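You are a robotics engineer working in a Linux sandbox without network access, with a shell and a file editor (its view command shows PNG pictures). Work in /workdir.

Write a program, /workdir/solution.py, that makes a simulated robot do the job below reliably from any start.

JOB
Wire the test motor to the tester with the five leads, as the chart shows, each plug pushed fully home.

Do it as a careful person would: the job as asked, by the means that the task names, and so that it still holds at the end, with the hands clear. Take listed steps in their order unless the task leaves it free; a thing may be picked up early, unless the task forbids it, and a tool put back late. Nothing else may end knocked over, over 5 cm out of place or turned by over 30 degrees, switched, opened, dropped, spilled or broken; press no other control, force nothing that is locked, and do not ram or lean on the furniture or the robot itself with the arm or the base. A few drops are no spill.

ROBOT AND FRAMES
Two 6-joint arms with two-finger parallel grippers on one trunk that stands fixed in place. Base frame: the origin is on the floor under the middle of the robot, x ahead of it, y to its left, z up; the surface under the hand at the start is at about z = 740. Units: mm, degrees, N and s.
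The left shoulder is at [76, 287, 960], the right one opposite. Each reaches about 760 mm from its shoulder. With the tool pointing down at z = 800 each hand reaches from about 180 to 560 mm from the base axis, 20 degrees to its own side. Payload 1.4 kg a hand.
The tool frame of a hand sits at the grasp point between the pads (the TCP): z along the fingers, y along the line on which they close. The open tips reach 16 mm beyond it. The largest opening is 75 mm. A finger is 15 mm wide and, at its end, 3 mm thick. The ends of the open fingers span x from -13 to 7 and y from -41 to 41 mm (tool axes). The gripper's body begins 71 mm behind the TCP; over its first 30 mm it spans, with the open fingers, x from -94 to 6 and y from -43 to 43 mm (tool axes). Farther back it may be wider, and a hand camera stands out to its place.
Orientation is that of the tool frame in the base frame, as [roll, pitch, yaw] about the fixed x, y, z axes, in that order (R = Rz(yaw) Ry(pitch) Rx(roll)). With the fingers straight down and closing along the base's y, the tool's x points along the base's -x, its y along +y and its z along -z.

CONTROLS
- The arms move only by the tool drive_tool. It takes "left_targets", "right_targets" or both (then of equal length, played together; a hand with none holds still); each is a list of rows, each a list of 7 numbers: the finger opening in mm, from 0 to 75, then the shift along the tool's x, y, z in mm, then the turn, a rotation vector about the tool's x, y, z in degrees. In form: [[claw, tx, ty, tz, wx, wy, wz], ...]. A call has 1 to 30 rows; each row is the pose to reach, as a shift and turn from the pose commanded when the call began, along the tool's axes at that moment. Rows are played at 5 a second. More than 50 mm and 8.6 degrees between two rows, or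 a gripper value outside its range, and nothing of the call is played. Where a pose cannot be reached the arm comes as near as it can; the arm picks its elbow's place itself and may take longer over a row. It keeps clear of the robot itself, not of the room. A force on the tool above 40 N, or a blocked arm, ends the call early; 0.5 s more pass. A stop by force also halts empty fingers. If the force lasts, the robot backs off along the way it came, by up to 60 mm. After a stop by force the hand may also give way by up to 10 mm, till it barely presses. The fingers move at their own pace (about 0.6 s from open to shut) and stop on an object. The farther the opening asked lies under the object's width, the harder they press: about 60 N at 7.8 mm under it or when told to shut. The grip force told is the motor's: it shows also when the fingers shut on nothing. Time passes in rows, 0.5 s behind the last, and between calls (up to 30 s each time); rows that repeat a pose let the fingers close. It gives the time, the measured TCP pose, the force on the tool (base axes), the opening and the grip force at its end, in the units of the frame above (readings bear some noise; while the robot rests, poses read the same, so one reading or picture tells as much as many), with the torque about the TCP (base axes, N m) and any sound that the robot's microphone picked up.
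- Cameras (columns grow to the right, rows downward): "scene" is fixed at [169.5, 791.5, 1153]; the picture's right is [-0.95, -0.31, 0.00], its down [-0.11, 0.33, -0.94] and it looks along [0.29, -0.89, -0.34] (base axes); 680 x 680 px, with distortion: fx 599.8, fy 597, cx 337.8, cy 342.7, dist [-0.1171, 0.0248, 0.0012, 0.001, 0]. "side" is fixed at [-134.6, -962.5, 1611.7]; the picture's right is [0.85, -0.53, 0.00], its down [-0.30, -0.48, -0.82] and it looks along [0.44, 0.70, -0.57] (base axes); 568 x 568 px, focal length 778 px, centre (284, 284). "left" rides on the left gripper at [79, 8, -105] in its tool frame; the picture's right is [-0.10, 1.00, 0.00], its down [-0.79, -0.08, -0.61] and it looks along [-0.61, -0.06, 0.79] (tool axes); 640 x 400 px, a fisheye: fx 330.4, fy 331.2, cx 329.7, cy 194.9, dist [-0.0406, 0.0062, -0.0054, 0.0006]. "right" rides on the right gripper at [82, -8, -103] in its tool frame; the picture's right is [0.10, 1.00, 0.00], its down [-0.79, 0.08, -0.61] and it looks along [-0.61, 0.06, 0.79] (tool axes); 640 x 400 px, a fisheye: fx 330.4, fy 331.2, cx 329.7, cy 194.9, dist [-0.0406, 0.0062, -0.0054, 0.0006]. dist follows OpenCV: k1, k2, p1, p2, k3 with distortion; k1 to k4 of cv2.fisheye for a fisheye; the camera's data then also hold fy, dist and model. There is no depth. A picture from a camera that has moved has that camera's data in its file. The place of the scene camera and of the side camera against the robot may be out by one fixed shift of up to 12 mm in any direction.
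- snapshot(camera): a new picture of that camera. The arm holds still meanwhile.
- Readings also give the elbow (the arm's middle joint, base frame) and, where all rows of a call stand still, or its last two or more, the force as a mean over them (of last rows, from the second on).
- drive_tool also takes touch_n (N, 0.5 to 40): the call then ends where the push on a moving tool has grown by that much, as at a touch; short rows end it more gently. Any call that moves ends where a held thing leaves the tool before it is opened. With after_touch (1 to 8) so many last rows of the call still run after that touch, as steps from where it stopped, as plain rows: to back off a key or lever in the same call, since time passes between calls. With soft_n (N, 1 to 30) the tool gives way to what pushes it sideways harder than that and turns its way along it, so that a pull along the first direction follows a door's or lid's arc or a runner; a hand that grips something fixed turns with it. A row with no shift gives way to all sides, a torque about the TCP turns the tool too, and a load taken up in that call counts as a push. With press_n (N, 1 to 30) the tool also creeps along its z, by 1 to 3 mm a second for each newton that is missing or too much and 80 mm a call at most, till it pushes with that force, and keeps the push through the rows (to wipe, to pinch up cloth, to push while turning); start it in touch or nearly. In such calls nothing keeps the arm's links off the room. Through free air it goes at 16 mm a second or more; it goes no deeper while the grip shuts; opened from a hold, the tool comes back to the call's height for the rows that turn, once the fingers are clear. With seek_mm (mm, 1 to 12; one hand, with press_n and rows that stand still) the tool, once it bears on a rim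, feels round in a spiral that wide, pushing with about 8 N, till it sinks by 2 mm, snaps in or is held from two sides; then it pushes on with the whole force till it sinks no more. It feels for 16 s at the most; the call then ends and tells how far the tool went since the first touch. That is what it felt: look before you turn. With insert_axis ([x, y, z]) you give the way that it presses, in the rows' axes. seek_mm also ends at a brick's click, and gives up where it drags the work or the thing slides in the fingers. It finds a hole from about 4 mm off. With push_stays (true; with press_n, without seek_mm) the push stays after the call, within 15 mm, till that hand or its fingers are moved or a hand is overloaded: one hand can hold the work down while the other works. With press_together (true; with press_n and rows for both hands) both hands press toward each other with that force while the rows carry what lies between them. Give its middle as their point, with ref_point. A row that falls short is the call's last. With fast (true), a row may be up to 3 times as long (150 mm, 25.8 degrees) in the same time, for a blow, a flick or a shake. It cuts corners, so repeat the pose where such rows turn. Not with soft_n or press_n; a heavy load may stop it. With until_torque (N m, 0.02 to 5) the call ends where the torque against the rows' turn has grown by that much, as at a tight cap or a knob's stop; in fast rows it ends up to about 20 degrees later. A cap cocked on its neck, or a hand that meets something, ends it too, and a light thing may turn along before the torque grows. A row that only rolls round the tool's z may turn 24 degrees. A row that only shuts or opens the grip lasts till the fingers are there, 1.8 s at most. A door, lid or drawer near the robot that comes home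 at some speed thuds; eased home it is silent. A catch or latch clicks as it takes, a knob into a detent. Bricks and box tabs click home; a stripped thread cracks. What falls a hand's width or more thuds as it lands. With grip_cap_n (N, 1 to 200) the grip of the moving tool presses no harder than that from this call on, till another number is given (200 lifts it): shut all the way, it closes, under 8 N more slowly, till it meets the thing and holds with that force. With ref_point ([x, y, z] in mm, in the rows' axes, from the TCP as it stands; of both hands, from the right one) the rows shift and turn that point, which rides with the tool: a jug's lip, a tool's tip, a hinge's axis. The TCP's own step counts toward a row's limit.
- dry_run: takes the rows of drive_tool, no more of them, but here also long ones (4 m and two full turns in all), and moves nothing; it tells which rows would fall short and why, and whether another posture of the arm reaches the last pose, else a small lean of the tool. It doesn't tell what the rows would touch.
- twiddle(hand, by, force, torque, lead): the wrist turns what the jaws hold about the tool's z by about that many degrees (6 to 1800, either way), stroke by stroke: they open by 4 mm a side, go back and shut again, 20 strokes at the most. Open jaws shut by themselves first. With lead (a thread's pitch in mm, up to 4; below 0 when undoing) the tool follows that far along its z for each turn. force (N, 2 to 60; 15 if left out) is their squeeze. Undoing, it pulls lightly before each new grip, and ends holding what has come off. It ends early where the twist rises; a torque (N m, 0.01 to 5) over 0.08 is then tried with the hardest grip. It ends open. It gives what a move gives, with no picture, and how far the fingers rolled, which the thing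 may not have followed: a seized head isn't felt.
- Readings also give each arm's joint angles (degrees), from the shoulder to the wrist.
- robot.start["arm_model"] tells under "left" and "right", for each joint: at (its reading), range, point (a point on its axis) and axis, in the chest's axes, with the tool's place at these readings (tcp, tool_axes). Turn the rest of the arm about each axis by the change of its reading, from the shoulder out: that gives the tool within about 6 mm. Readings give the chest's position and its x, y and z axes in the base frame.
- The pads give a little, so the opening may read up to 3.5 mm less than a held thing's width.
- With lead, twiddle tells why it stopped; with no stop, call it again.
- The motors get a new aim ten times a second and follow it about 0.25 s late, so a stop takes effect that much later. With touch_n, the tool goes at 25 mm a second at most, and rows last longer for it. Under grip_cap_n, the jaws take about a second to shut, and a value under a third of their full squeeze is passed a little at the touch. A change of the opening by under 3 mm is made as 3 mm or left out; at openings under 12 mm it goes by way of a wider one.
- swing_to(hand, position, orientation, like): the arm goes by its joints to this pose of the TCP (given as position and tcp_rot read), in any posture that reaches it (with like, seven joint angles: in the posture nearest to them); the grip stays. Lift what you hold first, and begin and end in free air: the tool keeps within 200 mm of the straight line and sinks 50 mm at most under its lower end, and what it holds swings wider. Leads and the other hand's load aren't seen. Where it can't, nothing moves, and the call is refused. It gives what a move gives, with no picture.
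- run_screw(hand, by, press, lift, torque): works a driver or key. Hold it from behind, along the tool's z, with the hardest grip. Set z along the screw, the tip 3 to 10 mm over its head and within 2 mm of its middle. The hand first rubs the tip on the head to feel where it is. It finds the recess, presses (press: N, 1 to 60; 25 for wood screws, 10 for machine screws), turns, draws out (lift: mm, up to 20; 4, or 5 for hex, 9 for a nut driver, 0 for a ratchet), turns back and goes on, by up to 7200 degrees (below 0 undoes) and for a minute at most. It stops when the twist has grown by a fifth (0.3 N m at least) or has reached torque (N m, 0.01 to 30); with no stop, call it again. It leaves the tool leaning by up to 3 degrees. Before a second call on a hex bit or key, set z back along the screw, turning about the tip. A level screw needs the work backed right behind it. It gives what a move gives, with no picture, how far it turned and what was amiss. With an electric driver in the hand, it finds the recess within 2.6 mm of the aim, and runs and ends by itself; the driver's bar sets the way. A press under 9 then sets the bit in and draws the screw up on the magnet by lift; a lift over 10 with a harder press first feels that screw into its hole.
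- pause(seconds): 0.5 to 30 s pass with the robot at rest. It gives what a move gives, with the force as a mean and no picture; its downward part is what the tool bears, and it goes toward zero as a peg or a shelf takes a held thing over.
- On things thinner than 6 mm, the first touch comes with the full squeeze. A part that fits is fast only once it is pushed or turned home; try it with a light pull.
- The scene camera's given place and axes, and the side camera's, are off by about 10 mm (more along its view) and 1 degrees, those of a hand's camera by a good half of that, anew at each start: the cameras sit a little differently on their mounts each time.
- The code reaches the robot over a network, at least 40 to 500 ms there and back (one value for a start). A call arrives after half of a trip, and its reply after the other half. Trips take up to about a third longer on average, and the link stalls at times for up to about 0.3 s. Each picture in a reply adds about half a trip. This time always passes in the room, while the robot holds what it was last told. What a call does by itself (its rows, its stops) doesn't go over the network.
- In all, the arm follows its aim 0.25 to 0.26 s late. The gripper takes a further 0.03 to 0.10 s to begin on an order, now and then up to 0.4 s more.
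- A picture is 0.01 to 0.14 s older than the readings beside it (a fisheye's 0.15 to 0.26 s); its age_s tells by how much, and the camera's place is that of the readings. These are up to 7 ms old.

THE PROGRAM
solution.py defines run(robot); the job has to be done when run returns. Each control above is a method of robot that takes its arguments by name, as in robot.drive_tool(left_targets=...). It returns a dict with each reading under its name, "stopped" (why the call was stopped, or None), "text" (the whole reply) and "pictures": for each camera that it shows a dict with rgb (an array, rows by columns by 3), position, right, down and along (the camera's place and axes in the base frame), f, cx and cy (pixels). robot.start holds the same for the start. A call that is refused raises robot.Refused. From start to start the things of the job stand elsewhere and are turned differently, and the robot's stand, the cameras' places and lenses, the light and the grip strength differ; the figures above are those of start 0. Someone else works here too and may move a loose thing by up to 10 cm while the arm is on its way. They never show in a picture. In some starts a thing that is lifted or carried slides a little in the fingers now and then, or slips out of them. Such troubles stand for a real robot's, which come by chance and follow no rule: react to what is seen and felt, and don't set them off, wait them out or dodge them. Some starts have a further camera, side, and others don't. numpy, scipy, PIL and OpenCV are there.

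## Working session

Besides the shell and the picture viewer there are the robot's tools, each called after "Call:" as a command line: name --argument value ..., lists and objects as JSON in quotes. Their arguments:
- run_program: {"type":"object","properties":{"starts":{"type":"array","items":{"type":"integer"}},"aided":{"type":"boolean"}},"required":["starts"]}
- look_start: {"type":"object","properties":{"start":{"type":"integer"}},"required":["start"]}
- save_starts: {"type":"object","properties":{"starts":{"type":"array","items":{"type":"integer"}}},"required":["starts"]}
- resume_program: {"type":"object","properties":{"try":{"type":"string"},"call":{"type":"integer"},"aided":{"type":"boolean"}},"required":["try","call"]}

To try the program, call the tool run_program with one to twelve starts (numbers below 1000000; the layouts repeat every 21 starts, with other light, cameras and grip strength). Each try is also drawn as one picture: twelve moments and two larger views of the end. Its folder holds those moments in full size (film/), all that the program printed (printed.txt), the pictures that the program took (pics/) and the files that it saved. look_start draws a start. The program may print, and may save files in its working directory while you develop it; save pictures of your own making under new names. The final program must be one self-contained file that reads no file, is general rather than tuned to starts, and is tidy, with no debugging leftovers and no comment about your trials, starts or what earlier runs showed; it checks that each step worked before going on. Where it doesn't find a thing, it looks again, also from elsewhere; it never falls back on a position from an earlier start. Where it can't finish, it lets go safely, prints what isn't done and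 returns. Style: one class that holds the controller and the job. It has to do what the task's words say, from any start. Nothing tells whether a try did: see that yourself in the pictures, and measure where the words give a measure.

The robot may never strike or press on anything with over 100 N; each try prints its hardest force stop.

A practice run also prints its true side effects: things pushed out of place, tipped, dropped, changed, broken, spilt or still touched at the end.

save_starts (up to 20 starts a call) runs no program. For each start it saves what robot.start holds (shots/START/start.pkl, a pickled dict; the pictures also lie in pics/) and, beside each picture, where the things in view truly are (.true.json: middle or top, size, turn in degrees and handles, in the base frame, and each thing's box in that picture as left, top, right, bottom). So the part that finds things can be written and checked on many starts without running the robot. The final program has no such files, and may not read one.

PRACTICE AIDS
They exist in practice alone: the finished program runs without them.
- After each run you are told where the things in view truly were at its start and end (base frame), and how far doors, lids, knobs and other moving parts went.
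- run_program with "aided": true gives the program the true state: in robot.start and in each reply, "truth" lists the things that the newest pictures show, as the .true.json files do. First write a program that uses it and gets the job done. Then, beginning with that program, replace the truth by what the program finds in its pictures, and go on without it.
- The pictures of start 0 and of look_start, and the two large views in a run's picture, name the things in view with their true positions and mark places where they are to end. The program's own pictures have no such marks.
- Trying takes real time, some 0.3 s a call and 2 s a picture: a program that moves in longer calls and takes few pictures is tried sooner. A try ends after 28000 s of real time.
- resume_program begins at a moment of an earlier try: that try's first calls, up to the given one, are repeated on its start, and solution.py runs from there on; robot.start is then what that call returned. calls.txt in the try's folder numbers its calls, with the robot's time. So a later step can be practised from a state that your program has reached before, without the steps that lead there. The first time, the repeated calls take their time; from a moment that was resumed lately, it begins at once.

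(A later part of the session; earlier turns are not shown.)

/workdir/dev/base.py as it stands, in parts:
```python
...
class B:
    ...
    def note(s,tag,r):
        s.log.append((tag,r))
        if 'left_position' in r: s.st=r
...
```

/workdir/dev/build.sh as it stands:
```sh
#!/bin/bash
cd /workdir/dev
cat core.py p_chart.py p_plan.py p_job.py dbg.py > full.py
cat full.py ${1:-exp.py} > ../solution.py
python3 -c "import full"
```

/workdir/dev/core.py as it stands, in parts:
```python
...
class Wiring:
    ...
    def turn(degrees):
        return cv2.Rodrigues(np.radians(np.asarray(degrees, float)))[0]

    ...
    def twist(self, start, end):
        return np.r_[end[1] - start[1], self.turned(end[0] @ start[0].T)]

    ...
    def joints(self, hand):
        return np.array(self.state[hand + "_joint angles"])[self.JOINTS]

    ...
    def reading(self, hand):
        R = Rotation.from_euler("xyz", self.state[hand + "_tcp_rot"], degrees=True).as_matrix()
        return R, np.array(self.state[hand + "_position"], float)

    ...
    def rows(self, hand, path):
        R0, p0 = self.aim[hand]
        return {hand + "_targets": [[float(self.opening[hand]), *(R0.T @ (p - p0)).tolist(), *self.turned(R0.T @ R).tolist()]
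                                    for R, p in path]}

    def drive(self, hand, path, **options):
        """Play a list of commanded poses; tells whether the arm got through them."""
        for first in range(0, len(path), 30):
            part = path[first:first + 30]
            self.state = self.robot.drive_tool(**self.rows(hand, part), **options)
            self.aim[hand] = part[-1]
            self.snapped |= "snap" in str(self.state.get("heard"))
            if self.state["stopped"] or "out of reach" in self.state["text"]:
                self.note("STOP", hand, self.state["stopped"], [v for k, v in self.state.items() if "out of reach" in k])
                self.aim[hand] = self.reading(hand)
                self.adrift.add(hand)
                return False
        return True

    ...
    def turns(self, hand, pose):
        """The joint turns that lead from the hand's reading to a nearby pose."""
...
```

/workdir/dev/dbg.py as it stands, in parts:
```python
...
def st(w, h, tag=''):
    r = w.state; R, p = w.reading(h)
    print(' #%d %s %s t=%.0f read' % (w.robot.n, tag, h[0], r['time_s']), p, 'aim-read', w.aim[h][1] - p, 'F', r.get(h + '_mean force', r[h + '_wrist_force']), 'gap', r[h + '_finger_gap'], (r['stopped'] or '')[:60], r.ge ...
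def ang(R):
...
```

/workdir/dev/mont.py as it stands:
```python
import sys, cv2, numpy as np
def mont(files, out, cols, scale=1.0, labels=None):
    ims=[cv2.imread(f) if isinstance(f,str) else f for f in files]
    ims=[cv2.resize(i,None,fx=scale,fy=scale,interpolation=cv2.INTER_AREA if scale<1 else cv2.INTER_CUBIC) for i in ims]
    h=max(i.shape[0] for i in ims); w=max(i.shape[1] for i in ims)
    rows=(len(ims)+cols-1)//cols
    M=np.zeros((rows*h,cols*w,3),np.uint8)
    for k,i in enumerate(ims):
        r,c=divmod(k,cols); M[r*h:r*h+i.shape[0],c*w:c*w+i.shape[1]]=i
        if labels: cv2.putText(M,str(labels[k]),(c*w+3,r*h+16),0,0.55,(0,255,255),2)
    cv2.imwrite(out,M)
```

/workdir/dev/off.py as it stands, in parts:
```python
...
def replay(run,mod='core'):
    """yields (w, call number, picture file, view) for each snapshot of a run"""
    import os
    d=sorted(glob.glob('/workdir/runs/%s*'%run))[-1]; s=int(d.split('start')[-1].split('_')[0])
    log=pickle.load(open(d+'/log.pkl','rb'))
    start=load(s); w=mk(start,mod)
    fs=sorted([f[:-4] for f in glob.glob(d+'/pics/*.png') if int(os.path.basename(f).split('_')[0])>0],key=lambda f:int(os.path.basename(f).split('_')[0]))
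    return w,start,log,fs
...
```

Call:
run_program --starts '[0]' --aided true

```text
start 0: the program ran to its end; ended at 1034 s after 510 calls; force stops 2, the hardest at 43 N; side effects: none; picture: runs/021_start0/film.png
truly, at the start (base frame, mm): brown lead middle [423.0, -13.0, 742.0]; brown plug middle [426.0, 261.0, 746.0], turned -20.0 degrees; brown plug middle [421.0, -287.0, 746.0], turned -18.0 degrees; blue lead middle [363.0, -181.0, 743.0]; blue plug middle [283.0, 81.0, 747.0], turned -167.0 degrees; blue plug middle [429.0, -448.0, 746.0], turned 7.0 degrees; green lead middle [480.0, -40.0, 742.0]; green plug middle [472.0, 234.0, 746.0], turned -4.0 degrees; green plug middle [488.0, -314.0, 746.0], turned -166.0 degrees; red lead middle [315.0, 57.0, 742.0]; red plug middle [316.0, 330.0, 746.0], turned -149.0 degrees; red plug middle [322.0, -215.0, 746.0], turned 2.0 degrees; yellow lead middle [402.0, 74.0, 743.0]; yellow plug middle [409.0, 346.0, 746.0], turned -158.0 degrees; yellow plug middle [456.0, -189.0, 747.0], turned 122.0 degrees
truly, at the end (base frame, mm): brown lead middle [486.0, 18.0, 762.0]; brown plug middle [519.0, 175.0, 785.0], turned 94.0 degrees; brown plug middle [498.0, -170.0, 747.0], turned 41.0 degrees; blue lead middle [384.0, -5.0, 757.0]; blue plug middle [511.0, 130.0, 784.0], turned -120.0 degrees; blue plug middle [519.0, -97.0, 785.0], turned -88.0 degrees; green lead middle [406.0, -84.0, 758.0]; green plug middle [519.0, 85.0, 785.0], turned 91.0 degrees; green plug middle [513.0, -277.0, 785.0], turned 77.0 degrees; red lead middle [386.0, -97.0, 759.0]; red plug middle [513.0, 40.0, 785.0], turned -93.0 degrees; red plug middle [519.0, -232.0, 785.0], turned 87.0 degrees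; yellow lead middle [433.0, -39.0, 760.0]; yellow plug middle [519.0, -5.0, 785.0], turned 87.0 degrees; yellow plug middle [519.0, -187.0, 785.0], turned -81.0 degrees
10 filled
```

```bash
cd /workdir
grep -v travel runs/021_start0/notes.txt | cut -c1-200 | sed 's/np.float64//g' | head -120
```

```text
#20 [5, 5, 5, 5, 10, 9, 9, 9, 9, 8] ['0.2', '0.0', '0.2', '0.2', '0.3', '0.2', '0.3', '0.2', '0.2', '0.3'] [520.7  85.2] [ 520.2 -186.9] -0.0 -0.1 edge 169
#28 dict_items([('brown', (('tester', 0), ('motor', 1))), ('red', (('tester', 3), ('motor', 3))), ('yellow', (('tester', 4), ('motor', 2))), ('green', (('tester', 2), ('motor', 4))), ('blue', (('teste
#28 MARK left
#32 scan brown 1.58 (410 259 746 y91 p-0.1) T(426 261 746 t90) brown 1.53 (407 -285 746 y-90 p-0.8) T(421 -287 746 t90) red 1.61 (302 329 746 y91 p-0.4) T(316 330 746 t90) red 1.57 (309 -215 746 y-84 
#32 PLAN green ('motor', 4) right {'swivel': 12.0, 'tilt': 38.0, 'roll': 0.0, 'slide': 0.0, 'along': -7.4, 'gap': 26.1, 'room': 9.8, 'cost': 3.0} None
#35 spot [(0.82), (0.85)] (479 -317 744 y-89 p1.0) T(488 -314 746 t90)
#37 down [-0.4  0.1  3.6 -0.1  0.3  0.1]
#38 gap 11.5 [9.5 0.  2.9] [0.  0.7]
#40 held 0.25 [8.5 0.3 3.3] [-0.1  1.3]
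#42 sight 9 True tip [-27.9   1.5  -3.8] bias [-0.   1.4 -0.6  0.  -0.1  0. ] (463 -275 782 y-1 p-1.1) T(472 -275 783 t88)
#42 held 0.25 [9.3 0.4 2.9] [-0.1  0.6]
#44 sight 10 True tip [-3.7  0.3  0.6] bias [-1.1  1.3  0.5 -0.  -0.1 -0.3] (487 -276 786 y-0 p-0.0) T(497 -277 787 t89)
#45 press 1 ((0, 0),) tip [ 3.8 -0.  -0. ]  (495 -277 785 y0 p-0.1) T(504 -277 786 t89)
#46 press 3.5 ((0, 0),) tip [ 7.  -0.  -0.1]  (498 -277 785 y0 p-0.0) T(507 -277 786 t89)
#47 press 5 ((0, 0),) tip [ 8.2 -0.7  0.3]  (499 -278 785 y0 p-0.0) T(507 -277 786 t88)
#48 press 8 [(0, 0)] tip [14.6 -1.1  1.5]  (506 -278 786 y0 p0.8) T(513 -277 785 t89)
#49 press 12 [(0, 0)] tip [17.3 -0.8  2. ]  (508 -278 787 y0 p0.5) T(515 -277 786 t89)
#50 STOP right stopped in row 4 (right hand): the arm was blocked; the commanded pose is now the measured one []
#50 press 15 [(0, 0)] tip [14.   0.2 -0.3]  (505 -277 785 y0 p-0.7) T(514 -277 786 t88)
#51 hard [14.7 -0.7 -9.6] False
#53 sight 9 True tip [ 1.3 -1.6 -9.7] bias [-4.8  1.6  4.1 -0.4 -0.2 -0.9] (495 -278 787 y-1 p-24.1) T(514 -277 786 t87)
#56 MARK right
#61 scan brown 1.66 (410 258 746 y90 p0.5) T(426 261 746 t90) brown 1.56 (404 -284 746 y-89 p-0.9) T(421 -287 746 t90) red 1.61 (302 329 746 y90 p-0.4) T(316 330 746 t90) red 1.55 (306 -214 746 y-86 p
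#61 PLAN green ('tester', 2) right {'swivel': 0.0, 'tilt': 38.0, 'roll': 0.0, 'slide': 0.0, 'along': -7.4, 'gap': 23.0, 'room': 15.9, 'cost': 1.2} None
#64 spot [(0.32), (0.35)] (463 211 750 y81 p-0.9) T(471 206 747 t90)
#64 MARK right
#68 scan brown 1.60 (410 258 746 y90 p0.4) T(426 261 746 t90) brown 1.54 (405 -284 746 y-89 p-1.0) T(421 -287 746 t90) red 1.66 (302 328 746 y91 p-0.4) T(316 330 746 t90) red 1.56 (307 -214 746 y-86 p
#68 PLAN green ('tester', 2) left {'swivel': 0.0, 'tilt': 38.0, 'roll': 0.0, 'slide': 0.0, 'along': -7.4, 'gap': 23.0, 'room': 17.7, 'cost': 1.2} None
#71 spot [(0.25), (0.5)] (460 208 747 y81 p-0.7) T(471 206 747 t90)
#74 down [-2.7 -0.3  2.3 -0.4  0.4  0.2]
#75 gap 11.4 [9.8 0.  4.2] [ 0.  -0.4]
#77 held 0.20 [10.  0.  4.] [ 0.2 -0.4]
#79 sight 8 True tip [-25.8   4.2   0.6] bias [-0.4  0.6 -0.8  0.2  0.1  0.4] (466 88 786 y2 p-0.7) T(477 88 786 t91)
#79 held 0.43 [10.2 -0.2  4.3] [0.8 0.4]
#81 sight 8 True tip [-8.6 -2.2 -3.6] bias [-1.7 -1.3 -0.6  0.2  0.1 -0.1] (483 83 782 y-0 p-1.1) T(494 83 782 t89)
#83 sight 9 True tip [-2.1  1.8 -1.3] bias [-1.4 -1.9 -0.6  0.2  0.1  0.1] (490 87 784 y1 p0.1) T(501 87 784 t91)
#85 sight 9 True tip [-2.1  1.6  0.5] bias [-1.3 -1.7 -0.8  0.1  0.1  0.1] (490 87 786 y-0 p-0.3) T(501 87 786 t90)
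#87 sight 9 True tip [-4.4  0.4  1.4] bias [-1.4 -1.1 -0.5  0.1  0.  -0.3] (487 86 786 y-0 p0.3) T(498 85 786 t91)
#88 press 1 ((0, 0),) tip [3.  1.2 0.3]  (495 87 785 y-0 p-0.4) T(505 85 785 t90)
#89 press 3.5 ((0, 0),) tip [5.7 1.5 0.8]  (497 87 786 y0 p-0.6) T(507 85 785 t90)
#90 press 5 ((0, 0),) tip [11.1  2.   1.6]  (503 87 787 y0 p-0.1) T(512 85 785 t90)
#91 press 8 [(0, 0)] tip [14.   2.7  1.5]  (506 88 787 y0 p-0.1) T(514 85 785 t90)
#92 press 12 [(0, 0)] tip [16.3  3.2  2.5]  (508 88 788 y0 p-0.2) T(515 85 785 t90)
#93 press 15 [(0, 0)] tip [21.2  3.9  3.2] SNAP (513 89 788 y0 p0.3) T(519 85 785 t90)
#95 sight 8 False tip [16.3  0.3 -0.4] bias [-1.9 -2.2 -1.4  0.1 -0.1 -0.1] (508 85 785 y0 p-0.4) T(519 85 785 t90)
#98 MARK left
#102 scan brown 1.68 (410 259 746 y91 p0.2) T(426 261 746 t90) brown 1.20 (408 -293 745 y-86 p-1.9) T(421 -287 746 t90) red 1.66 (302 329 746 y91 p-0.5) T(316 330 746 t90) red 1.56 (309 -216 746 y-85 
#102 PLAN yellow ('motor', 2) right {'swivel': 0.0, 'tilt': 38.0, 'roll': 0.0, 'slide': 0.0, 'along': -7.4, 'gap': 23.0, 'room': 28.6, 'cost': 1.2} None
#105 spot [(0.88), (0.88)] (444 -186 748 y-60 p-0.2) T(456 -188 747 t90)
#108 down [-0.  -1.2  1.1  0.1 -0.1 -0.1]
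#109 gap 11.5 [8.4 0.  5.6] [ 0.  -0.2]
#111 held 0.73 [8.9 0.2 5.3] [-0.2  0.6]
#113 sight 8 True tip [-24.5   2.2   7.8] bias [-0.6  0.7 -0.1 -0.2  0.1 -0.1] (467 -185 793 y-0 p0.3) T(480 -185 792 t92)
#113 held 0.75 [9.4 0.3 5.1] [-0.3  0.9]
#115 sight 9 True tip [-1.9  0.1  1.4] bias [-0.4  0.2 -0.1 -0.1  0.2  0.2] (489 -187 787 y0 p-0.2) T(502 -187 786 t90)
#117 sight 9 True tip [-4.   1.2 -0.2] bias [-0.5  0.6  0.1 -0.1  0.4  0.2] (487 -185 785 y-0 p-0.1) T(500 -186 784 t91)
#119 sight 9 True tip [-2.9 -0.7 -1.1] bias [-0.3  0.5  0.3 -0.1  0.5  0.2] (488 -188 784 y0 p0.1) T(501 -188 783 t91)
#121 sight 9 True tip [-2.9 -0.1  0.4] bias [-0.3  0.3  0.2 -0.1  0.6  0.2] (488 -187 785 y-0 p0.0) T(501 -187 785 t91)
#122 press 1 ((0, 0),) tip [ 2.3 -0.5  0.6]  (494 -187 786 y-0 p-0.3) T(505 -187 785 t90)
#123 press 3.5 ((0, 0),) tip [ 4.4 -1.2  1.2]  (496 -188 786 y-0 p-0.2) T(507 -187 785 t90)
#124 press 5 ((0, 0),) tip [ 5.6 -1.7  1.5]  (497 -189 787 y-0 p-0.2) T(508 -187 785 t90)
#125 press 8 [(0, 0)] tip [11.2 -2.   2.5]  (502 -189 787 y-0 p0.5) T(512 -187 785 t91)
#126 press 12 [(0, 0)] tip [14.4 -2.6  3.3]  (506 -189 788 y-0 p0.7) T(515 -187 785 t91)
#127 STOP right stopped in row 4 (right hand): the arm was blocked; the commanded pose is now the measured one []
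#127 press 15 [(0, 0)] tip [15.6 -0.7  1.2] SNAP (507 -187 786 y-0 p-0.2) T(519 -187 785 t90)
#129 sight 7 False tip [15.4 -0.2  0.3] bias [-0.7  0.8 -0.7 -0.1  0.4  0.1] (507 -187 785 y-0 p-0.1) T(519 -187 785 t90)
#132 MARK right
#137 scan brown 1.59 (409 258 746 y90 p0.7) T(426 261 746 t90) brown 1.23 (403 -284 746 y93 p2.3) T(421 -287 746 t90) red 1.60 (301 329 746 y91 p-0.3) T(316 330 746 t90) red 1.56 (306 -214 746 y-86 p-
#137 PLAN blue ('motor', 0) right {'swivel': 0.0, 'tilt': 38.0, 'roll': 0.0, 'slide': 0.0, 'along': -7.4, 'gap': 23.0, 'room': 28.3, 'cost': 1.2} None
#140 spot [(0.88), (0.88)] (416 -450 746 y-76 p0.5) T(429 -448 746 t90)
#143 down [-0.3 -0.4  1.6 -0.3 -0.3 -0.1]
#144 gap 11.4 [8.8 0.  5.2] [ 0.  -0.2]
#146 held 0.55 [6.9 0.4 5.3] [0.1 1.9]
#148 sight 8 True tip [-29.1  -2.2   3.6] bias [-0.9 -0.2 -1.3 -0.3  0.1  0.2] (462 -99 789 y-0 p-0.2) T(472 -99 789 t91)
#148 held 0.38 [7.4 0.3 5.1] [-0.4  1.5]
#150 sight 8 True tip [-3.1  0.4  0.6] bias [-0.5 -0.3 -1.3 -0.4  0.2  0.1] (488 -96 786 y-0 p-0.1) T(499 -96 786 t90)
#151 press 1 ((0, 0),) tip [ 2.9 -0.7 -0. ]  (494 -97 785 y-0 p-0.2) T(504 -97 785 t90)
#152 press 3.5 ((0, 0),) tip [ 6.  -1.4  0.2]  (497 -98 785 y-0 p0.0) T(507 -97 785 t90)
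#153 press 5 ((0, 0),) tip [ 7.3 -1.7  0.8]  (499 -99 786 y-0 p-0.3) T(507 -97 785 t89)
#154 press 8 [(0, 0)] tip [13.6 -2.3  1.5]  (505 -99 786 y-0 p0.5) T(513 -97 785 t90)
#155 press 12 [(0, 0)] tip [16.7 -3.6  2.2]  (508 -100 787 y-0 p0.0) T(515 -97 785 t89)
#156 STOP right stopped in row 4 (right hand): the arm was blocked; the commanded pose is now the measured one []
#156 press 15 [(0, 0)] tip [17.6 -1.1  0.2] SNAP (509 -98 785 y-0 p-0.4) T(519 -97 785 t89)
#158 sight 6 False tip [18.1 -0.7 -0.5] bias [-0.2  0.1 -2.  -0.2  0.2  0. ] (509 -97 785 y-0 p-0.3) T(519 -97 785 t89)
#161 MARK right
#166 scan brown 1.58 (409 259 746 y91 p1.0) T(426 261 746 t90) brown 1.37 (403 -279 747 y92 p1.7) T(421 -287 746 t90) red 1.65 (301 329 746 y91 p-0.4) T(316 331 746 t90) red 1.57 (306 -213 747 y-83 p-
#166 PLAN brown ('tester', 0) left {'swivel': -12.0, 'tilt': 38.0, 'roll': 0.0, 'slide': 0.0, 'along': -7.4, 'gap': 26.1, 'room': 28.1, 'cost': 3.0} None
#169 spot [(0.83), (0.83)] (414 260 747 y90 p-0.3) T(426 261 746 t90)
#172 down [-6.6  1.6  0.7  0.1  1.4  0.3]
#173 gap 11.5 [8.8 0.  5.9] [ 0.  -0.6]
#175 held 0.35 [ 9.3 -0.2  5.9] [-0.5  0.3]
#177 sight 7 True tip [-30.2   4.   -5.7] bias [ 2.6  0.5 -0.4 -0.  -0.1 -0.3] (462 179 780 y1 p-1.9) T(473 178 779 t91)
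#177 held 0.47 [ 9.  -0.1  6.1] [-0.3  0.8]
#179 sight 7 True tip [-16.8   0.5 -14.8] bias [-0.4 -1.6 -0.2  0.1 -0.2 -0.2] (475 175 771 y1 p-2.5) T(489 174 770 t88)
#181 sight 8 True tip [-3.9  1.7 -6.9] bias [-0.  -2.3 -0.9 -0.1 -0.2 -0.2] (488 177 779 y-0 p-1.4) T(501 177 778 t90)
#183 sight 8 True tip [-3.6  0.5  0.6] bias [-1.7 -2.3 -0.6 -0.1 -0.2  0.1] (488 176 786 y-0 p-0.0) T(503 175 784 t91)
#184 press 1 ((0, 0),) tip [0.  0.6 0.8]  (492 176 786 y-0 p-0.4) T(506 175 785 t90)
#185 press 3.5 ((0, 0),) tip [2.4 1.1 1.4]  (494 177 787 y-1 p-0.8) T(508 175 785 t90)
#186 press 5 ((0, 0),) tip [7.9 1.3 2.2]  (500 177 787 y-1 p-0.3) T(513 175 785 t90)
#187 press 8 [(0, 0)] tip [9.8 1.7 2.6]  (502 177 788 y-0 p-0.3) T(514 175 785 t90)
#188 press 12 [(0, 0)] tip [11.9  1.9  3.2]  (504 177 788 y-0 p0.0) T(515 175 785 t90)
#189 press 15 [(0, 0)] tip [16.8  2.2  4. ] SNAP (509 178 789 y-0 p0.7) T(519 175 785 t91)
#191 sight 7 False tip [13.   0.2  0.8] bias [-1.5 -2.4 -0.1  0.1 -0.3 -0.1] (505 176 786 y-0 p-0.2) T(519 175 785 t91)
#194 MARK left
#198 scan brown 1.26 (405 -280 747 y93 p2.1) T(420 -283 747 t90) red 1.70 (301 329 746 y90 p-0.5) T(316 331 746 t90) red 1.61 (307 -217 746 y-83 p-0.8) T(322 -216 747 t90) yellow 1.53 (387 289 746 y87
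#198 PLAN brown ('motor', 1) right {'swivel': 0.0, 'tilt': 38.0, 'roll': 0.0, 'slide': 0.0, 'along': -7.4, 'gap': 23.0, 'room': 28.7, 'cost': 1.2} None
#201 spot [(0.83), (0.83)] (405 -276 744 y89 p0.6) T(420 -283 747 t90)
#203 down [-1.9  0.6  2.4  0.3  0.5 -0.1]
#204 gap 11.5 [8.8 0.  4.3] [0. 0.]
#206 held 0.77 [9.5 0.4 4.6] [ 0.2 -0.1]
#208 sight 5 True tip [-34.4  -2.4  -1.3] bias [-0.6  0.7 -1.4 -0.2 -0.   0.1] (457 -144 784 y-0 p-1.2) T(460 -144 785 t93)
#208 held 0.52 [9.  0.5 4.6] [ 0.4 -0.1]
#210 sight 5 True tip [-12.6  -2.2  -7.5] bias [-1.1  0.7 -1.2 -0.2 -0.   0.2] (479 -144 778 y0 p-1.8) T(482 -145 779 t94)
#212 sight 5 True tip [-8.7 -3.2 -6.3] bias [-1.2  0.6 -1.2 -0.2  0.   0.3] (483 -145 780 y0 p-1.9) T(486 -145 780 t94)
#214 sight 5 True tip [-8.2 -2.7 -4.9] bias [-2.2  0.5 -1.5 -0.2  0.   0.6] (483 -145 781 y0 p-1.0) T(487 -145 781 t93)
#216 sight 7 True tip [-5.  -2.3 -2.2] bias [-1.3  0.8 -1.6 -0.2  0.2  0.1] (486 -144 783 y-1 p-0.5) T(489 -144 784 t92)
#217 press 1 ((0, 0),) tip [-1.5 -3.  -3.3]  (490 -145 782 y0 p-1.0) T(492 -146 783 t93)
#218 press 3.5 ((0, 0),) tip [ 4.1 -5.3 -1.5]  (495 -147 784 y-0 p-0.6) T(497 -147 784 t92)
#219 press 5 ((0, 0),) tip [ 5.5 -6.2 -1. ]  (497 -148 784 y-0 p-0.8) T(498 -148 784 t93)
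#220 press 8 [(0, 0)] tip [ 7.9 -7.4 -0.6]  (499 -149 785 y-0 p-0.5) T(500 -148 784 t93)
```

View /workdir/runs/021_start0/film.png

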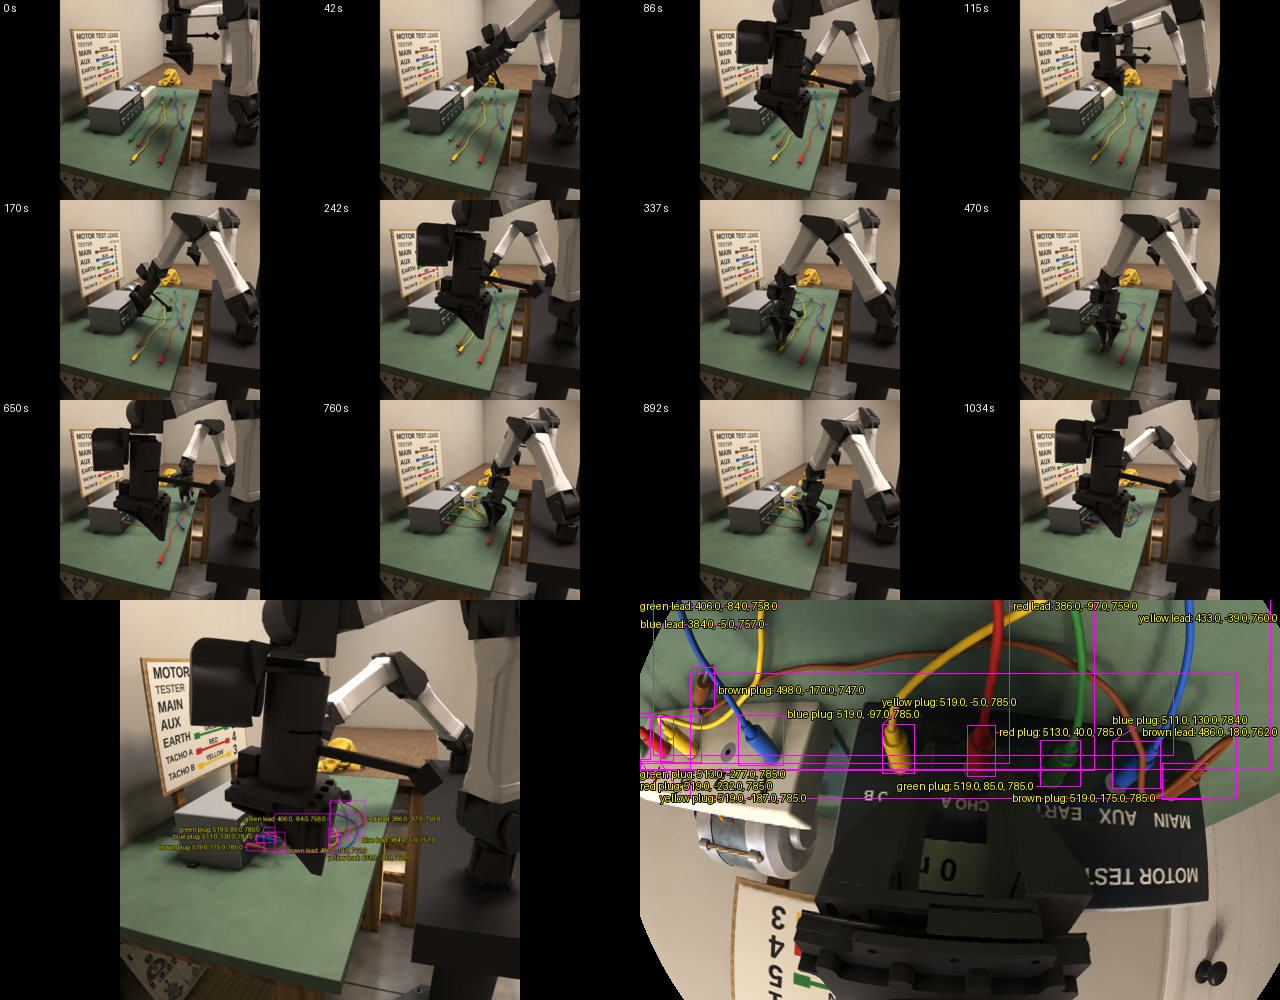

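```bash
cd /workdir && grep -v travel runs/021_start0/notes.txt | cut -c1-150 | sed 's/np.float64//g' | sed -n '121,400p' | grep -v 'press [135]' | awk '!/sight/ || NR%3==0' | head -130
```

```text
#222 STOP right stopped in row 4 (right hand): the arm was blocked; the commanded pose is now the measured one []
#223 hard [  6.8  -8.8 -29.1] False
#225 sight 4 True tip [-12.3  -9.2 -30.1] bias [-4.1  4.2  0.9  0.3  0.2  0.4] (482 -152 769 y2 p-27.9) T(487 -153 772 t120)
#228 MARK right
#233 scan red 1.65 (300 329 746 y91 p-0.4) T(316 331 746 t90) red 1.60 (305 -215 746 y-82 p-1.1) T(322 -216 747 t90) yellow 1.54 (386 272 746 y95 p0.3
#233 PLAN yellow ('tester', 4) left {'swivel': -12.0, 'tilt': 38.0, 'roll': 0.0, 'slide': 0.0, 'along': -7.4, 'gap': 26.1, 'room': 28.3, 'cost': 3.0} 
#236 spot [(0.83), (0.82)] (391 275 748 y94 p-0.6) T(402 275 747 t90)
#239 down [-11.9  -0.5   0.4   0.6   2.4  -0. ]
#240 gap 0.0 [11.4  0.   6.4] [ 0.  -1.2]
#242 MARK left
#246 scan red 1.65 (301 329 746 y91 p-0.5) T(316 331 746 t90) red 1.61 (308 -217 746 y-82 p-0.4) T(322 -216 747 t90) yellow 1.59 (424 272 746 y77 p0.0
#246 PLAN yellow ('tester', 4) left {'swivel': 0.0, 'tilt': 38.0, 'roll': 0.0, 'slide': 0.0, 'along': -7.4, 'gap': 23.0, 'room': 24.9, 'cost': 1.2} No
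#249 spot [(0.78), (0.75)] (429 273 748 y75 p-0.1) T(440 273 747 t90)
#252 down [-12.3   0.4   0.6   0.3   2.7   0.3]
#253 gap 0.0 [12.3  0.   6.3] [ 0.  -0.3]
#255 MARK left
#259 scan red 1.64 (301 329 746 y91 p-0.5) T(316 331 746 t90) red 1.61 (308 -218 746 y-82 p-0.6) T(322 -216 747 t90) yellow 1.58 (438 270 746 y72 p-0.
#259 PLAN yellow ('tester', 4) left {'swivel': 0.0, 'tilt': 38.0, 'roll': 0.0, 'slide': 0.0, 'along': -7.4, 'gap': 23.0, 'room': 18.3, 'cost': 1.2} No
#262 spot [(0.67), (0.67)] (442 270 749 y72 p0.5) T(454 272 746 t90)
#265 down [-11.    1.3  -0.3   0.9   2.2   0.1]
#266 gap 0.0 [11.3  0.   7.3] [0.  0.4]
#268 MARK left
#272 scan red 1.67 (301 329 746 y91 p-0.5) T(316 331 746 t90) red 1.60 (308 -218 746 y-82 p-0.7) T(322 -216 747 t90) yellow 1.48 (449 268 746 y69 p-0.
#272 PLAN yellow ('tester', 4) left {'swivel': 0.0, 'tilt': 38.0, 'roll': 0.0, 'slide': 0.0, 'along': -7.4, 'gap': 23.0, 'room': 13.4, 'cost': 1.2} No
#275 spot [(0.75), (0.75)] (455 269 748 y68 p0.1) T(466 270 746 t90)
#278 down [-14.9   2.7   8.1   1.3   3.3  -0.3]
#279 gap 0.0 [12.5  0.   7.5] [ 0.  -0.4]
#281 MARK left
#285 scan red 1.70 (300 329 746 y91 p-0.5) T(316 331 746 t90) red 1.58 (307 -218 746 y-82 p-0.4) T(322 -216 747 t90) yellow 1.58 (452 269 746 y68 p-0.
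#285 PLAN yellow ('tester', 4) left {'swivel': 0.0, 'tilt': 38.0, 'roll': 0.0, 'slide': 0.0, 'along': -7.4, 'gap': 23.0, 'room': 13.0, 'cost': 1.2} No
#288 spot [(0.72), (0.7)] (457 269 748 y67 p0.5) T(469 271 746 t90)
#291 down [-7.  -0.  -0.4  0.6  1.3  0.4]
#292 gap 11.7 [11.8  0.   7.1] [0.  0.4]
#294 held 0.43 [12.8 -0.1  6.4] [ 0.4 -0.6]
#296 held 0.57 [14.1  0.2  5.6] [ 1.5 -0.3]
#302 sight 7 True tip [-4.8  0.4 -2.6] bias [-1.4 -1.7 -2.4  0.4 -0.4  0.3] (487 -5 783 y0 p-0.8) T(501 -5 782 t89)
#308 press 8 [(0, 0)] tip [11.   2.2  2.4]  (503 -2 788 y-0 p-0.4) T(514 -5 785 t89)
#312 sight 6 False tip [11.9 -0.2  0.7] bias [-2.3 -1.4 -1.4  0.4 -0.5  0. ] (504 -5 786 y-0 p-1.3) T(519 -5 785 t90)
#315 MARK left
#319 scan red 1.68 (301 329 746 y91 p-0.4) T(316 331 746 t90) red 1.60 (307 -217 746 y-82 p-0.5) T(322 -216 747 t90) blue 1.51 (269 82 746 y121 p0.3) 
#319 PLAN red ('motor', 3) right {'swivel': 12.0, 'tilt': 38.0, 'roll': 0.0, 'slide': 0.0, 'along': -7.4, 'gap': 26.1, 'room': 28.4, 'cost': 3.0} None
#322 spot [(0.9), (0.9)] (310 -216 746 y-82 p0.3) T(322 -216 747 t90)
#325 down [ 1.3 -0.6  2.3  0.2 -0.3 -0.2]
#326 gap 11.5 [8.2 0.  4.5] [0.  0.2]
#328 held 0.70 [8.  0.4 4.3] [-0.5  1.1]
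#330 held 0.47 [7.  0.3 4.4] [-0.6  1.4]
#338 press 8 [(0, 0)] tip [12.5 -1.7  2.4]  (504 -234 787 y0 p0.5) T(513 -232 785 t90)
#340 STOP right stopped in row 4 (right hand): the arm was blocked; the commanded pose is now the measured one []
#345 MARK right
#350 scan red 1.65 (297 228 746 y95 p0.3) T(313 230 747 t90) blue 1.54 (309 48 746 y111 p-0.8) T(323 50 747 t89)
#350 PLAN blue ('tester', 1) right {'swivel': 0.0, 'tilt': 15.0, 'roll': 0.0, 'slide': 0.0, 'along': 0.0, 'gap': 23.0, 'room': 35.4, 'cost': 0.0} (arr
#353 spot [(0.9), (0.9)] (311 54 747 y113 p-1.0) T(323 50 747 t89)
#355 down [ 0.   0.5  4.8  0.3 -0.3 -0.1]
#356 gap 11.5 [1.7 0.  2.7] [ 0.  21.9]
#361 MARK right
#365 scan red 1.66 (296 214 746 y90 p-0.6) T(312 216 747 t90) blue 1.59 (327 94 746 y81 p-0.8) T(342 101 746 t90)
#365 PLAN blue ('tester', 1) left {'swivel': -24.0, 'tilt': 38.0, 'roll': 0.0, 'slide': 0.0, 'along': -7.4, 'gap': 30.0, 'room': 28.6, 'cost': 5.4} No
#368 spot [(0.47), (0.53)] (332 102 746 y81 p-0.0) T(342 101 746 t90)
#371 down [-14.1  -4.2   4.2  -1.5   3.9   0.5]
#372 gap 0.0 [19.6  0.   4.9] [0.  0.2]
#374 MARK left
#378 scan red 1.69 (298 216 746 y91 p0.3) T(314 218 747 t90) blue 1.59 (337 99 746 y69 p-1.5) T(356 105 747 t90)
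#378 PLAN blue ('tester', 1) left {'swivel': -12.0, 'tilt': 38.0, 'roll': 0.0, 'slide': 0.0, 'along': -7.4, 'gap': 26.1, 'room': 28.4, 'cost': 3.0} No
#381 spot [(0.48), (0.5)] (346 107 746 y69 p-0.1) T(356 105 747 t90)
#384 down [-17.9  -2.4   9.2   0.    4.2  -0.1]
#385 gap 0.0 [21.8  0.   5.9] [0.  1.9]
#387 MARK left
#391 scan red 1.68 (298 216 746 y91 p-0.5) T(314 218 747 t90) blue 1.56 (340 100 746 y66 p-1.0) T(359 106 746 t90)
#391 PLAN blue ('tester', 1) left {'swivel': -12.0, 'tilt': 38.0, 'roll': 0.0, 'slide': 0.0, 'along': -7.4, 'gap': 26.1, 'room': 28.5, 'cost': 3.0} No
#394 spot [(0.42), (0.4)] (344 102 749 y65 p0.6) T(359 106 746 t90)
#397 down [-16.6  -0.1   0.5  -0.2   4.2   0.3]
#398 gap 0.0 [19.6  0.   8. ] [0.  2.8]
#400 MARK left
#404 scan red 1.68 (298 216 746 y90 p-0.2) T(314 218 747 t90) blue 1.57 (343 104 746 y66 p-0.7) T(361 109 746 t90)
#404 PLAN blue ('tester', 1) left {'swivel': -12.0, 'tilt': 38.0, 'roll': 0.0, 'slide': 0.0, 'along': -7.4, 'gap': 26.1, 'room': 28.3, 'cost': 3.0} No
#407 spot [(0.38), (0.42)] (350 109 746 y65 p1.3) T(361 109 746 t90)
#410 down [-19.5   0.6   3.   -0.1   4.8   0.4]
#411 gap 0.0 [21.1  0.   5.6] [0.  3.9]
#413 MARK left
#417 scan red 1.70 (298 216 746 y90 p0.1) T(314 218 747 t90) blue 1.61 (351 113 746 y60 p-0.4) T(367 115 746 t90)
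#417 PLAN blue ('tester', 1) left {'swivel': 0.0, 'tilt': 38.0, 'roll': 0.0, 'slide': 0.0, 'along': -7.4, 'gap': 23.0, 'room': 28.2, 'cost': 1.2} None
#420 spot [(0.4), (0.42)] (355 115 747 y61 p2.6) T(367 115 746 t90)
#423 down [-19.3   0.    2.6  -0.3   4.8   0.6]
#424 gap 0.0 [19.1  0.   6.1] [0.  4.9]
#426 MARK left
#430 scan red 1.70 (298 216 746 y90 p0.3) T(314 218 747 t90) blue 1.63 (354 116 746 y57 p-0.4) T(370 118 746 t90)
#430 PLAN blue ('tester', 1) left {'swivel': 0.0, 'tilt': 38.0, 'roll': 0.0, 'slide': 0.0, 'along': -7.4, 'gap': 23.0, 'room': 28.2, 'cost': 1.2} None
#433 spot [(0.37), (0.42)] (360 120 746 y59 p0.5) T(370 118 746 t90)
#436 down [-16.4  -2.4   9.5   0.1   4.1  -0.4]
#437 STOP left stopped in row 1 (left hand): the force on the tool passed its limit at 40 N (the readings are from after the stop); the commanded pose
#437 gap 0.0 [18.8  0.   3.5] [0.  1.8]
#439 MARK left
#444 scan red 1.69 (300 215 746 y90 p-0.2) T(314 217 747 t90) blue 1.66 (361 120 746 y56 p-0.6) T(376 123 747 t90)
#444 PLAN blue ('tester', 1) left {'swivel': 0.0, 'tilt': 38.0, 'roll': 0.0, 'slide': 0.0, 'along': -7.4, 'gap': 23.0, 'room': 28.3, 'cost': 1.2} None
#447 spot [(0.73), (0.77)] (368 126 744 y54 p1.4) T(376 123 747 t90)
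#450 down [-1.   0.5  4.8 -0.3 -0.2  0.1]
#451 gap 11.4 [8.4 0.  0.4] [0.  0.8]
#453 held 0.27 [11.   0.3  0.8] [0.  0.4]
#455 held 0.28 [9.9 0.1 0.7] [-0.1  0.4]
#461 sight 5 False tip [-3.   0.9  0.5] bias [-1.2 -2.1 -0.7 -0.  -0.  -0.1] (489 131 785 y-0 p0.0) T(496 131 787 t89)
#467 press 8 [(0, 0)] tip [16.   1.5  0.9]  (508 132 786 y0 p0.7) T(513 130 785 t89)
#469 STOP left stopped in row 4 (left hand): the arm was blocked; the commanded pose is now the measured one []
#470 hard [13.6  2.5 -5.7] False
#471 STOP left stopped in row 2 (left hand): the force on the tool passed its limit at 43 N (the readings are from after the stop); the commanded pose
#472 sight 6 True tip [10.7  0.9 -5. ] bias [-1.4 -2.1 -1.1  0.1  0.1 -0.2] (503 131 784 y-0 p-7.0) T(511 130 786 t87)
#475 MARK left
#480 scan red 1.69 (300 213 746 y94 p-0.5) T(314 215 747 t90)
#480 PLAN red ('tester', 3) right {'swivel': 0.0, 'tilt': 38.0, 'roll': 0.0, 'slide': 0.0, 'along': -7.4, 'gap': 23.0, 'room': 28.3, 'cost': 1.2} None
#483 spot [(0.7), (0.88)] (302 224 750 y94 p2.0) T(314 215 747 t90)
#485 down [-1.8  0.9  4.4  0.4  1.1 -0.9]
#486 gap 11.5 [7.4 0.  2.5] [0.  1.3]
#488 held 0.52 [6.6 0.5 3.3] [-0.2  2.5]
#490 held 0.78 [6.8 0.5 3.2] [-0.2  2.1]
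#496 sight 5 True tip [-2.9 -1.2 -0.1] bias [-0.8 -0.5 -3.1 -0.6  0.6 -0.1] (489 39 785 y-0 p-0.4) T(497 38 786 t88)
#502 press 8 [(0, 0)] tip [16.  -2.7  0.9]  (508 38 786 y-0 p0.6) T(514 40 785 t89)
#507 sight 4 False tip [14.2  0.2 -0.6] bias [-1.4 -0.2 -2.9 -0.6  0.8  0.1] (506 41 785 y-1 p-1.1) T(514 40 786 t88)
```

```bash
cd /workdir/dev
cat > t6.py <<'E'
from off import *
w,start,log,fs=replay(sys.argv[1],'full'); h=sys.argv[2]; lo,hi=map(int,sys.argv[3:5])
for e in log:
    n,name,k,r,aim=e
    if name=='drive_tool' and h+'_targets' in k and lo<=n<=hi:
        w.state=r; R0,p0=aim[h]; row=np.array(k[h+'_targets'][-1]); a=(R0@w.turn(row[4:]),p0+R0@row[1:4])
        tw=w.twist(w.reading(h),a)
        print(n,len(k[h+'_targets']),np.round(w.turns(h,a),1),'%.0fmm %.1fdeg'%(np.linalg.norm(tw[:3]),np.linalg.norm(tw[3:])),'q',np.round(w.joints(h)).astype(int),'F',np.round(r[h+'_wrist_force']).astype(int),'B' if r['stopped'] else '',[x[:30] for x in r if x not in start and 'allow' not in x and x!='truth' and 'mean' not in x] or '')
E
python3 t6.py 021_start0 left 20 200 | cut -c1-170
```

```text
21 8 [-0.1 -1.   0.3  0.5 -1.  -0.8] 4mm 1.1deg q [ 37  -3 127  -6 108   8] F [2 0 0]  
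23 3 [-0.2 -0.9  0.3  0.3 -0.9 -0.7] 4mm 0.9deg q [ 37  -3 127  -6 108   8] F [0 0 0]  
29 14 [-0.3  0.6 -0.6  0.7 -0.8  0.4] 1mm 1.2deg q [13 11 97 69 88 10] F [-1  0 -1]  
33 11 [-0.1 -0.3  0.1 -0.6 -0.6 -0.4] 2mm 1.0deg q [-40   0 108  62  82 -42] F [0 1 1]  
60 11 [-0.2  0.   0.1 -0.3  1.2 -0.3] 5mm 1.2deg q [13 12 96 70 86 10] F [-1  0 -1]  ['stops so far']
62 11 [-0.6 -1.2  0.4 -0.9 -1.4 -1.2] 4mm 2.4deg q [-40   1 108  62  83 -42] F [1 1 0]  ['stops so far']
67 11 [ 0.5  0.1 -0.2  0.1  1.4  0.4] 1mm 1.4deg q [12 12 97 70 86 10] F [-2  1  0]  ['stops so far']
70 18 [ 0.1  0.1 -0.1 -1.2  1.3  0.2] 6mm 1.8deg q [ 26  48  86  57 123 104] F [-1  2  1]  ['stops so far']
72 5 [-0.2  0.6 -0.7 -0.6  1.2  0.2] 7mm 1.5deg q [ 24  50  84  55 124 106] F [-1  0  1]  ['stops so far']
73 3 [-0.1 -0.7  0.1 -0.6  1.2 -0.7] 8mm 1.5deg q [ 24  50  84  55 124 106] F [0 1 1]  ['stops so far']
74 9 [-0.2  1.8  0.4 -1.6  1.1 -0.5] 14mm 1.4deg q [ 24  51  85  53 124 106] F [-3 -1  6]  ['stops so far']
75 3 [-0.2  1.8  0.4 -1.7  0.9 -0.4] 14mm 1.2deg q [ 24  52  85  53 124 106] F [-2  0  6]  ['stops so far']
76 9 [-0.1 -1.3 -0.7  0.2  0.9 -0.3] 15mm 1.9deg q [ 24  49  84  57 124 106] F [0 0 0]  ['stops so far']
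78 20 [ 0.1 -0.3  0.6 -1.4 -0.5 -1.4] 2mm 1.6deg q [ 33  32 113   0 108  26] F [ 0 -2  1]  ['stops so far']
80 10 [-0.4  0.6 -0.6 -0.2 -0.4 -1.3] 4mm 0.9deg q [ 31  35 108   2 106  23] F [-2  0  0]  ['stops so far']
82 11 [-0.5  0.4 -0.9  0.3 -0.7 -1.2] 4mm 0.9deg q [ 31  35 108   1 106  22] F [-1  0  0]  ['stops so far']
84 11 [-0.2  0.4 -0.5 -0.2 -0.1 -1.1] 3mm 1.0deg q [ 30  35 108   1 105  22] F [-2  1  1]  ['stops so far']
86 11 [-0.4  0.7 -1.1  0.2 -0.4 -1.4] 5mm 1.1deg q [ 31  34 109   0 106  22] F [-1  1  0]  ['stops so far']
88 5 [-0.2  0.6 -1.1 -1.3  0.4 -0.7] 11mm 1.8deg q [ 30  36 106   2 106  22] F [-2  1  0]  ['stops so far']
89 5 [-0.8  0.2 -1.2 -4.9  1.  -0.9] 30mm 5.8deg q [ 30  36 105   4 106  22] F [-6  1  1]  ['stops so far']
90 4 [-0.8 -0.1 -1.4 -6.1  1.5 -1. ] 39mm 7.6deg q [ 30  37 104   3 106  22] F [-3  0 -2]  ['stops so far']
91 5 [-1.5  0.1 -3.  -9.2  2.6 -1. ] 65mm 12.3deg q [ 30  37 103   3 106  21] F [-11   0   2]  ['stops so far']
92 5 [ -2.2  -0.2  -3.8 -14.1   4.1  -0.9] 96mm 18.6deg q [ 30  38 102   4 106  21] F [-15   2   2]  ['stops so far']
93 4 [ -2.2  -0.6  -4.5 -16.7   5.6  -0.9] 116mm 22.7deg q [ 29  38 102   4 106  21] F [-18   1   3]  ['heard', 'stops so far']
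94 8 [-0.3 -0.1 -0.1 -0.6  0.4 -0.5] 5mm 0.9deg q [ 30  38 102   4 105  21] F [-1  0  2]  ['stops so far']
96 3 [-0.3 -0.  -0.1 -0.6  0.4 -0.5] 5mm 0.9deg q [ 29  38 102   4 105  21] F [0 0 0]  ['stops so far']
97 7 [ 0.1 -1.4  0.7 -0.   0.9 -0.2] 8mm 1.1deg q [ 31  32 106   7 106  23] F [ 1 -1 -1]  ['stops so far']
99 10 [-0.3 -1.3  0.2 -0.6 -0.4 -1. ] 5mm 1.9deg q [13 13 96 70 88 11] F [ 0  0 -1]  ['stops so far']
103 11 [-0.1 -0.7 -0.1 -0.7 -1.2 -0.4] 6mm 2.1deg q [-40   1 108  62  83 -42] F [1 1 0]  ['stops so far']
136 11 [ 0.3 -0.4 -0.8  0.2  1.7  0.3] 6mm 1.9deg q [12 12 97 69 86 10] F [-1  1  0]  ['stops so far']
138 11 [-0.2 -1.5  0.5 -1.2 -1.7 -0.6] 7mm 2.9deg q [-40   2 108  63  83 -42] F [0 0 0]  ['stops so far']
165 11 [ 0.3 -1.1 -0.4 -0.5  1.5 -0.1] 8mm 2.5deg q [13 13 97 70 86 10] F [-2  1 -1]  ['stops so far']
168 18 [ 0.3 -0.9 -0.1 -1.4  1.7  0.1] 12mm 3.0deg q [ 20  36 108  43 124  98] F [-1  0  0]  ['stops so far']
170 5 [-0.1  0.4  0.4 -1.2  1.  -1.2] 4mm 1.4deg q [ 19  37 108  39 125  97] F [0 0 3]  ['stops so far']
171 5 [ 0.1 -1.1 -0.4 -1.1  1.1 -1.1] 14mm 2.5deg q [ 19  37 108  39 125  97] F [0 0 1]  ['stops so far']
172 10 [ 0.   1.6  0.5 -2.7  0.9 -0.8] 11mm 1.1deg q [ 19  39 109  37 125  96] F [-2 -2 10]  ['stops so far']
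173 3 [-0.1  1.5  0.6 -1.9  0.4 -0.9] 11mm 1.0deg q [ 19  39 109  36 126  97] F [ 0 -1 10]  ['stops so far']
174 8 [-0.1 -2.4 -0.7 -0.6  0.5 -0.8] 22mm 3.4deg q [ 19  37 108  42 125  96] F [ 0  0 -1]  ['stops so far']
176 20 [ 0.2 -0.4 -0.3 -1.3  0.1 -1.6] 10mm 2.4deg q [ 20  25 126  -9 101  15] F [1 0 1]  ['stops so far']
178 10 [-0.3 -0.6 -1.1 -0.3 -0.3 -1.9] 14mm 2.4deg q [ 20  30 120  -5 100  15] F [-1  1  0]  ['stops so far']
180 11 [-0.2 -0.7 -0.9 -1.  -0.1 -1.7] 17mm 2.8deg q [ 18  30 118  -5  98  13] F [-2  0  1]  ['stops so far']
182 11 [-0.2 -0.9 -0.6 -1.  -0.  -1.6] 16mm 2.7deg q [ 19  29 119  -6 100  12] F [-3  0  0]  ['stops so far']
184 5 [-0.3 -0.3 -1.6 -2.5  0.5 -1.7] 26mm 4.4deg q [ 18  30 118  -5  99  12] F [-5  0  3]  ['stops so far']
185 5 [-0.5 -0.5 -2.  -6.1  1.1 -1.4] 46mm 8.5deg q [ 18  30 117  -4  99  12] F [-8  1  1]  ['stops so far']
186 4 [-0.4 -0.8 -2.1 -7.4  1.7 -1.3] 55mm 10.3deg q [ 18  30 116  -4  99  12] F [-6  1  1]  ['stops so far']
187 5 [ -0.8  -0.9  -3.1 -10.9   2.3  -1.4] 80mm 15.0deg q [ 18  31 115  -4  99  11] F [-11   0   2]  ['stops so far']
188 5 [ -1.1  -1.2  -4.4 -15.2   3.2  -1.4] 112mm 21.0deg q [ 18  31 115  -4  99  11] F [-15   1   2]  ['stops so far']
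189 4 [ -1.2  -1.7  -5.3 -17.8   3.9  -1.3] 134mm 25.0deg q [ 18  31 115  -5  99  11] F [-20   0   4]  ['heard', 'stops so far']
190 9 [-0.2 -0.2  0.  -0.7  0.3 -0.6] 5mm 1.1deg q [ 18  32 115  -4  98  12] F [-5  0  6]  ['stops so far']
192 3 [-0.4 -0.1  0.  -0.8  0.2 -0.6] 5mm 1.0deg q [ 18  31 115  -4  98  12] F [ 0  0 -1]  ['stops so far']
193 7 [ 0.3 -2.3  0.2 -0.5  1.3 -0.8] 17mm 2.8deg q [ 19  26 119   0  98  14] F [2 0 0]  ['stops so far']
195 9 [ 0.1 -3.   0.5 -0.9  0.3 -0.8] 12mm 3.6deg q [13 15 96 70 87 11] F [ 0  0 -1]  ['stops so far']
199 11 [-0.4 -2.1  0.8 -1.7 -2.3 -0.9] 9mm 4.0deg q [-40   2 108  63  84 -42] F [1 0 0]  ['stops so far']
```

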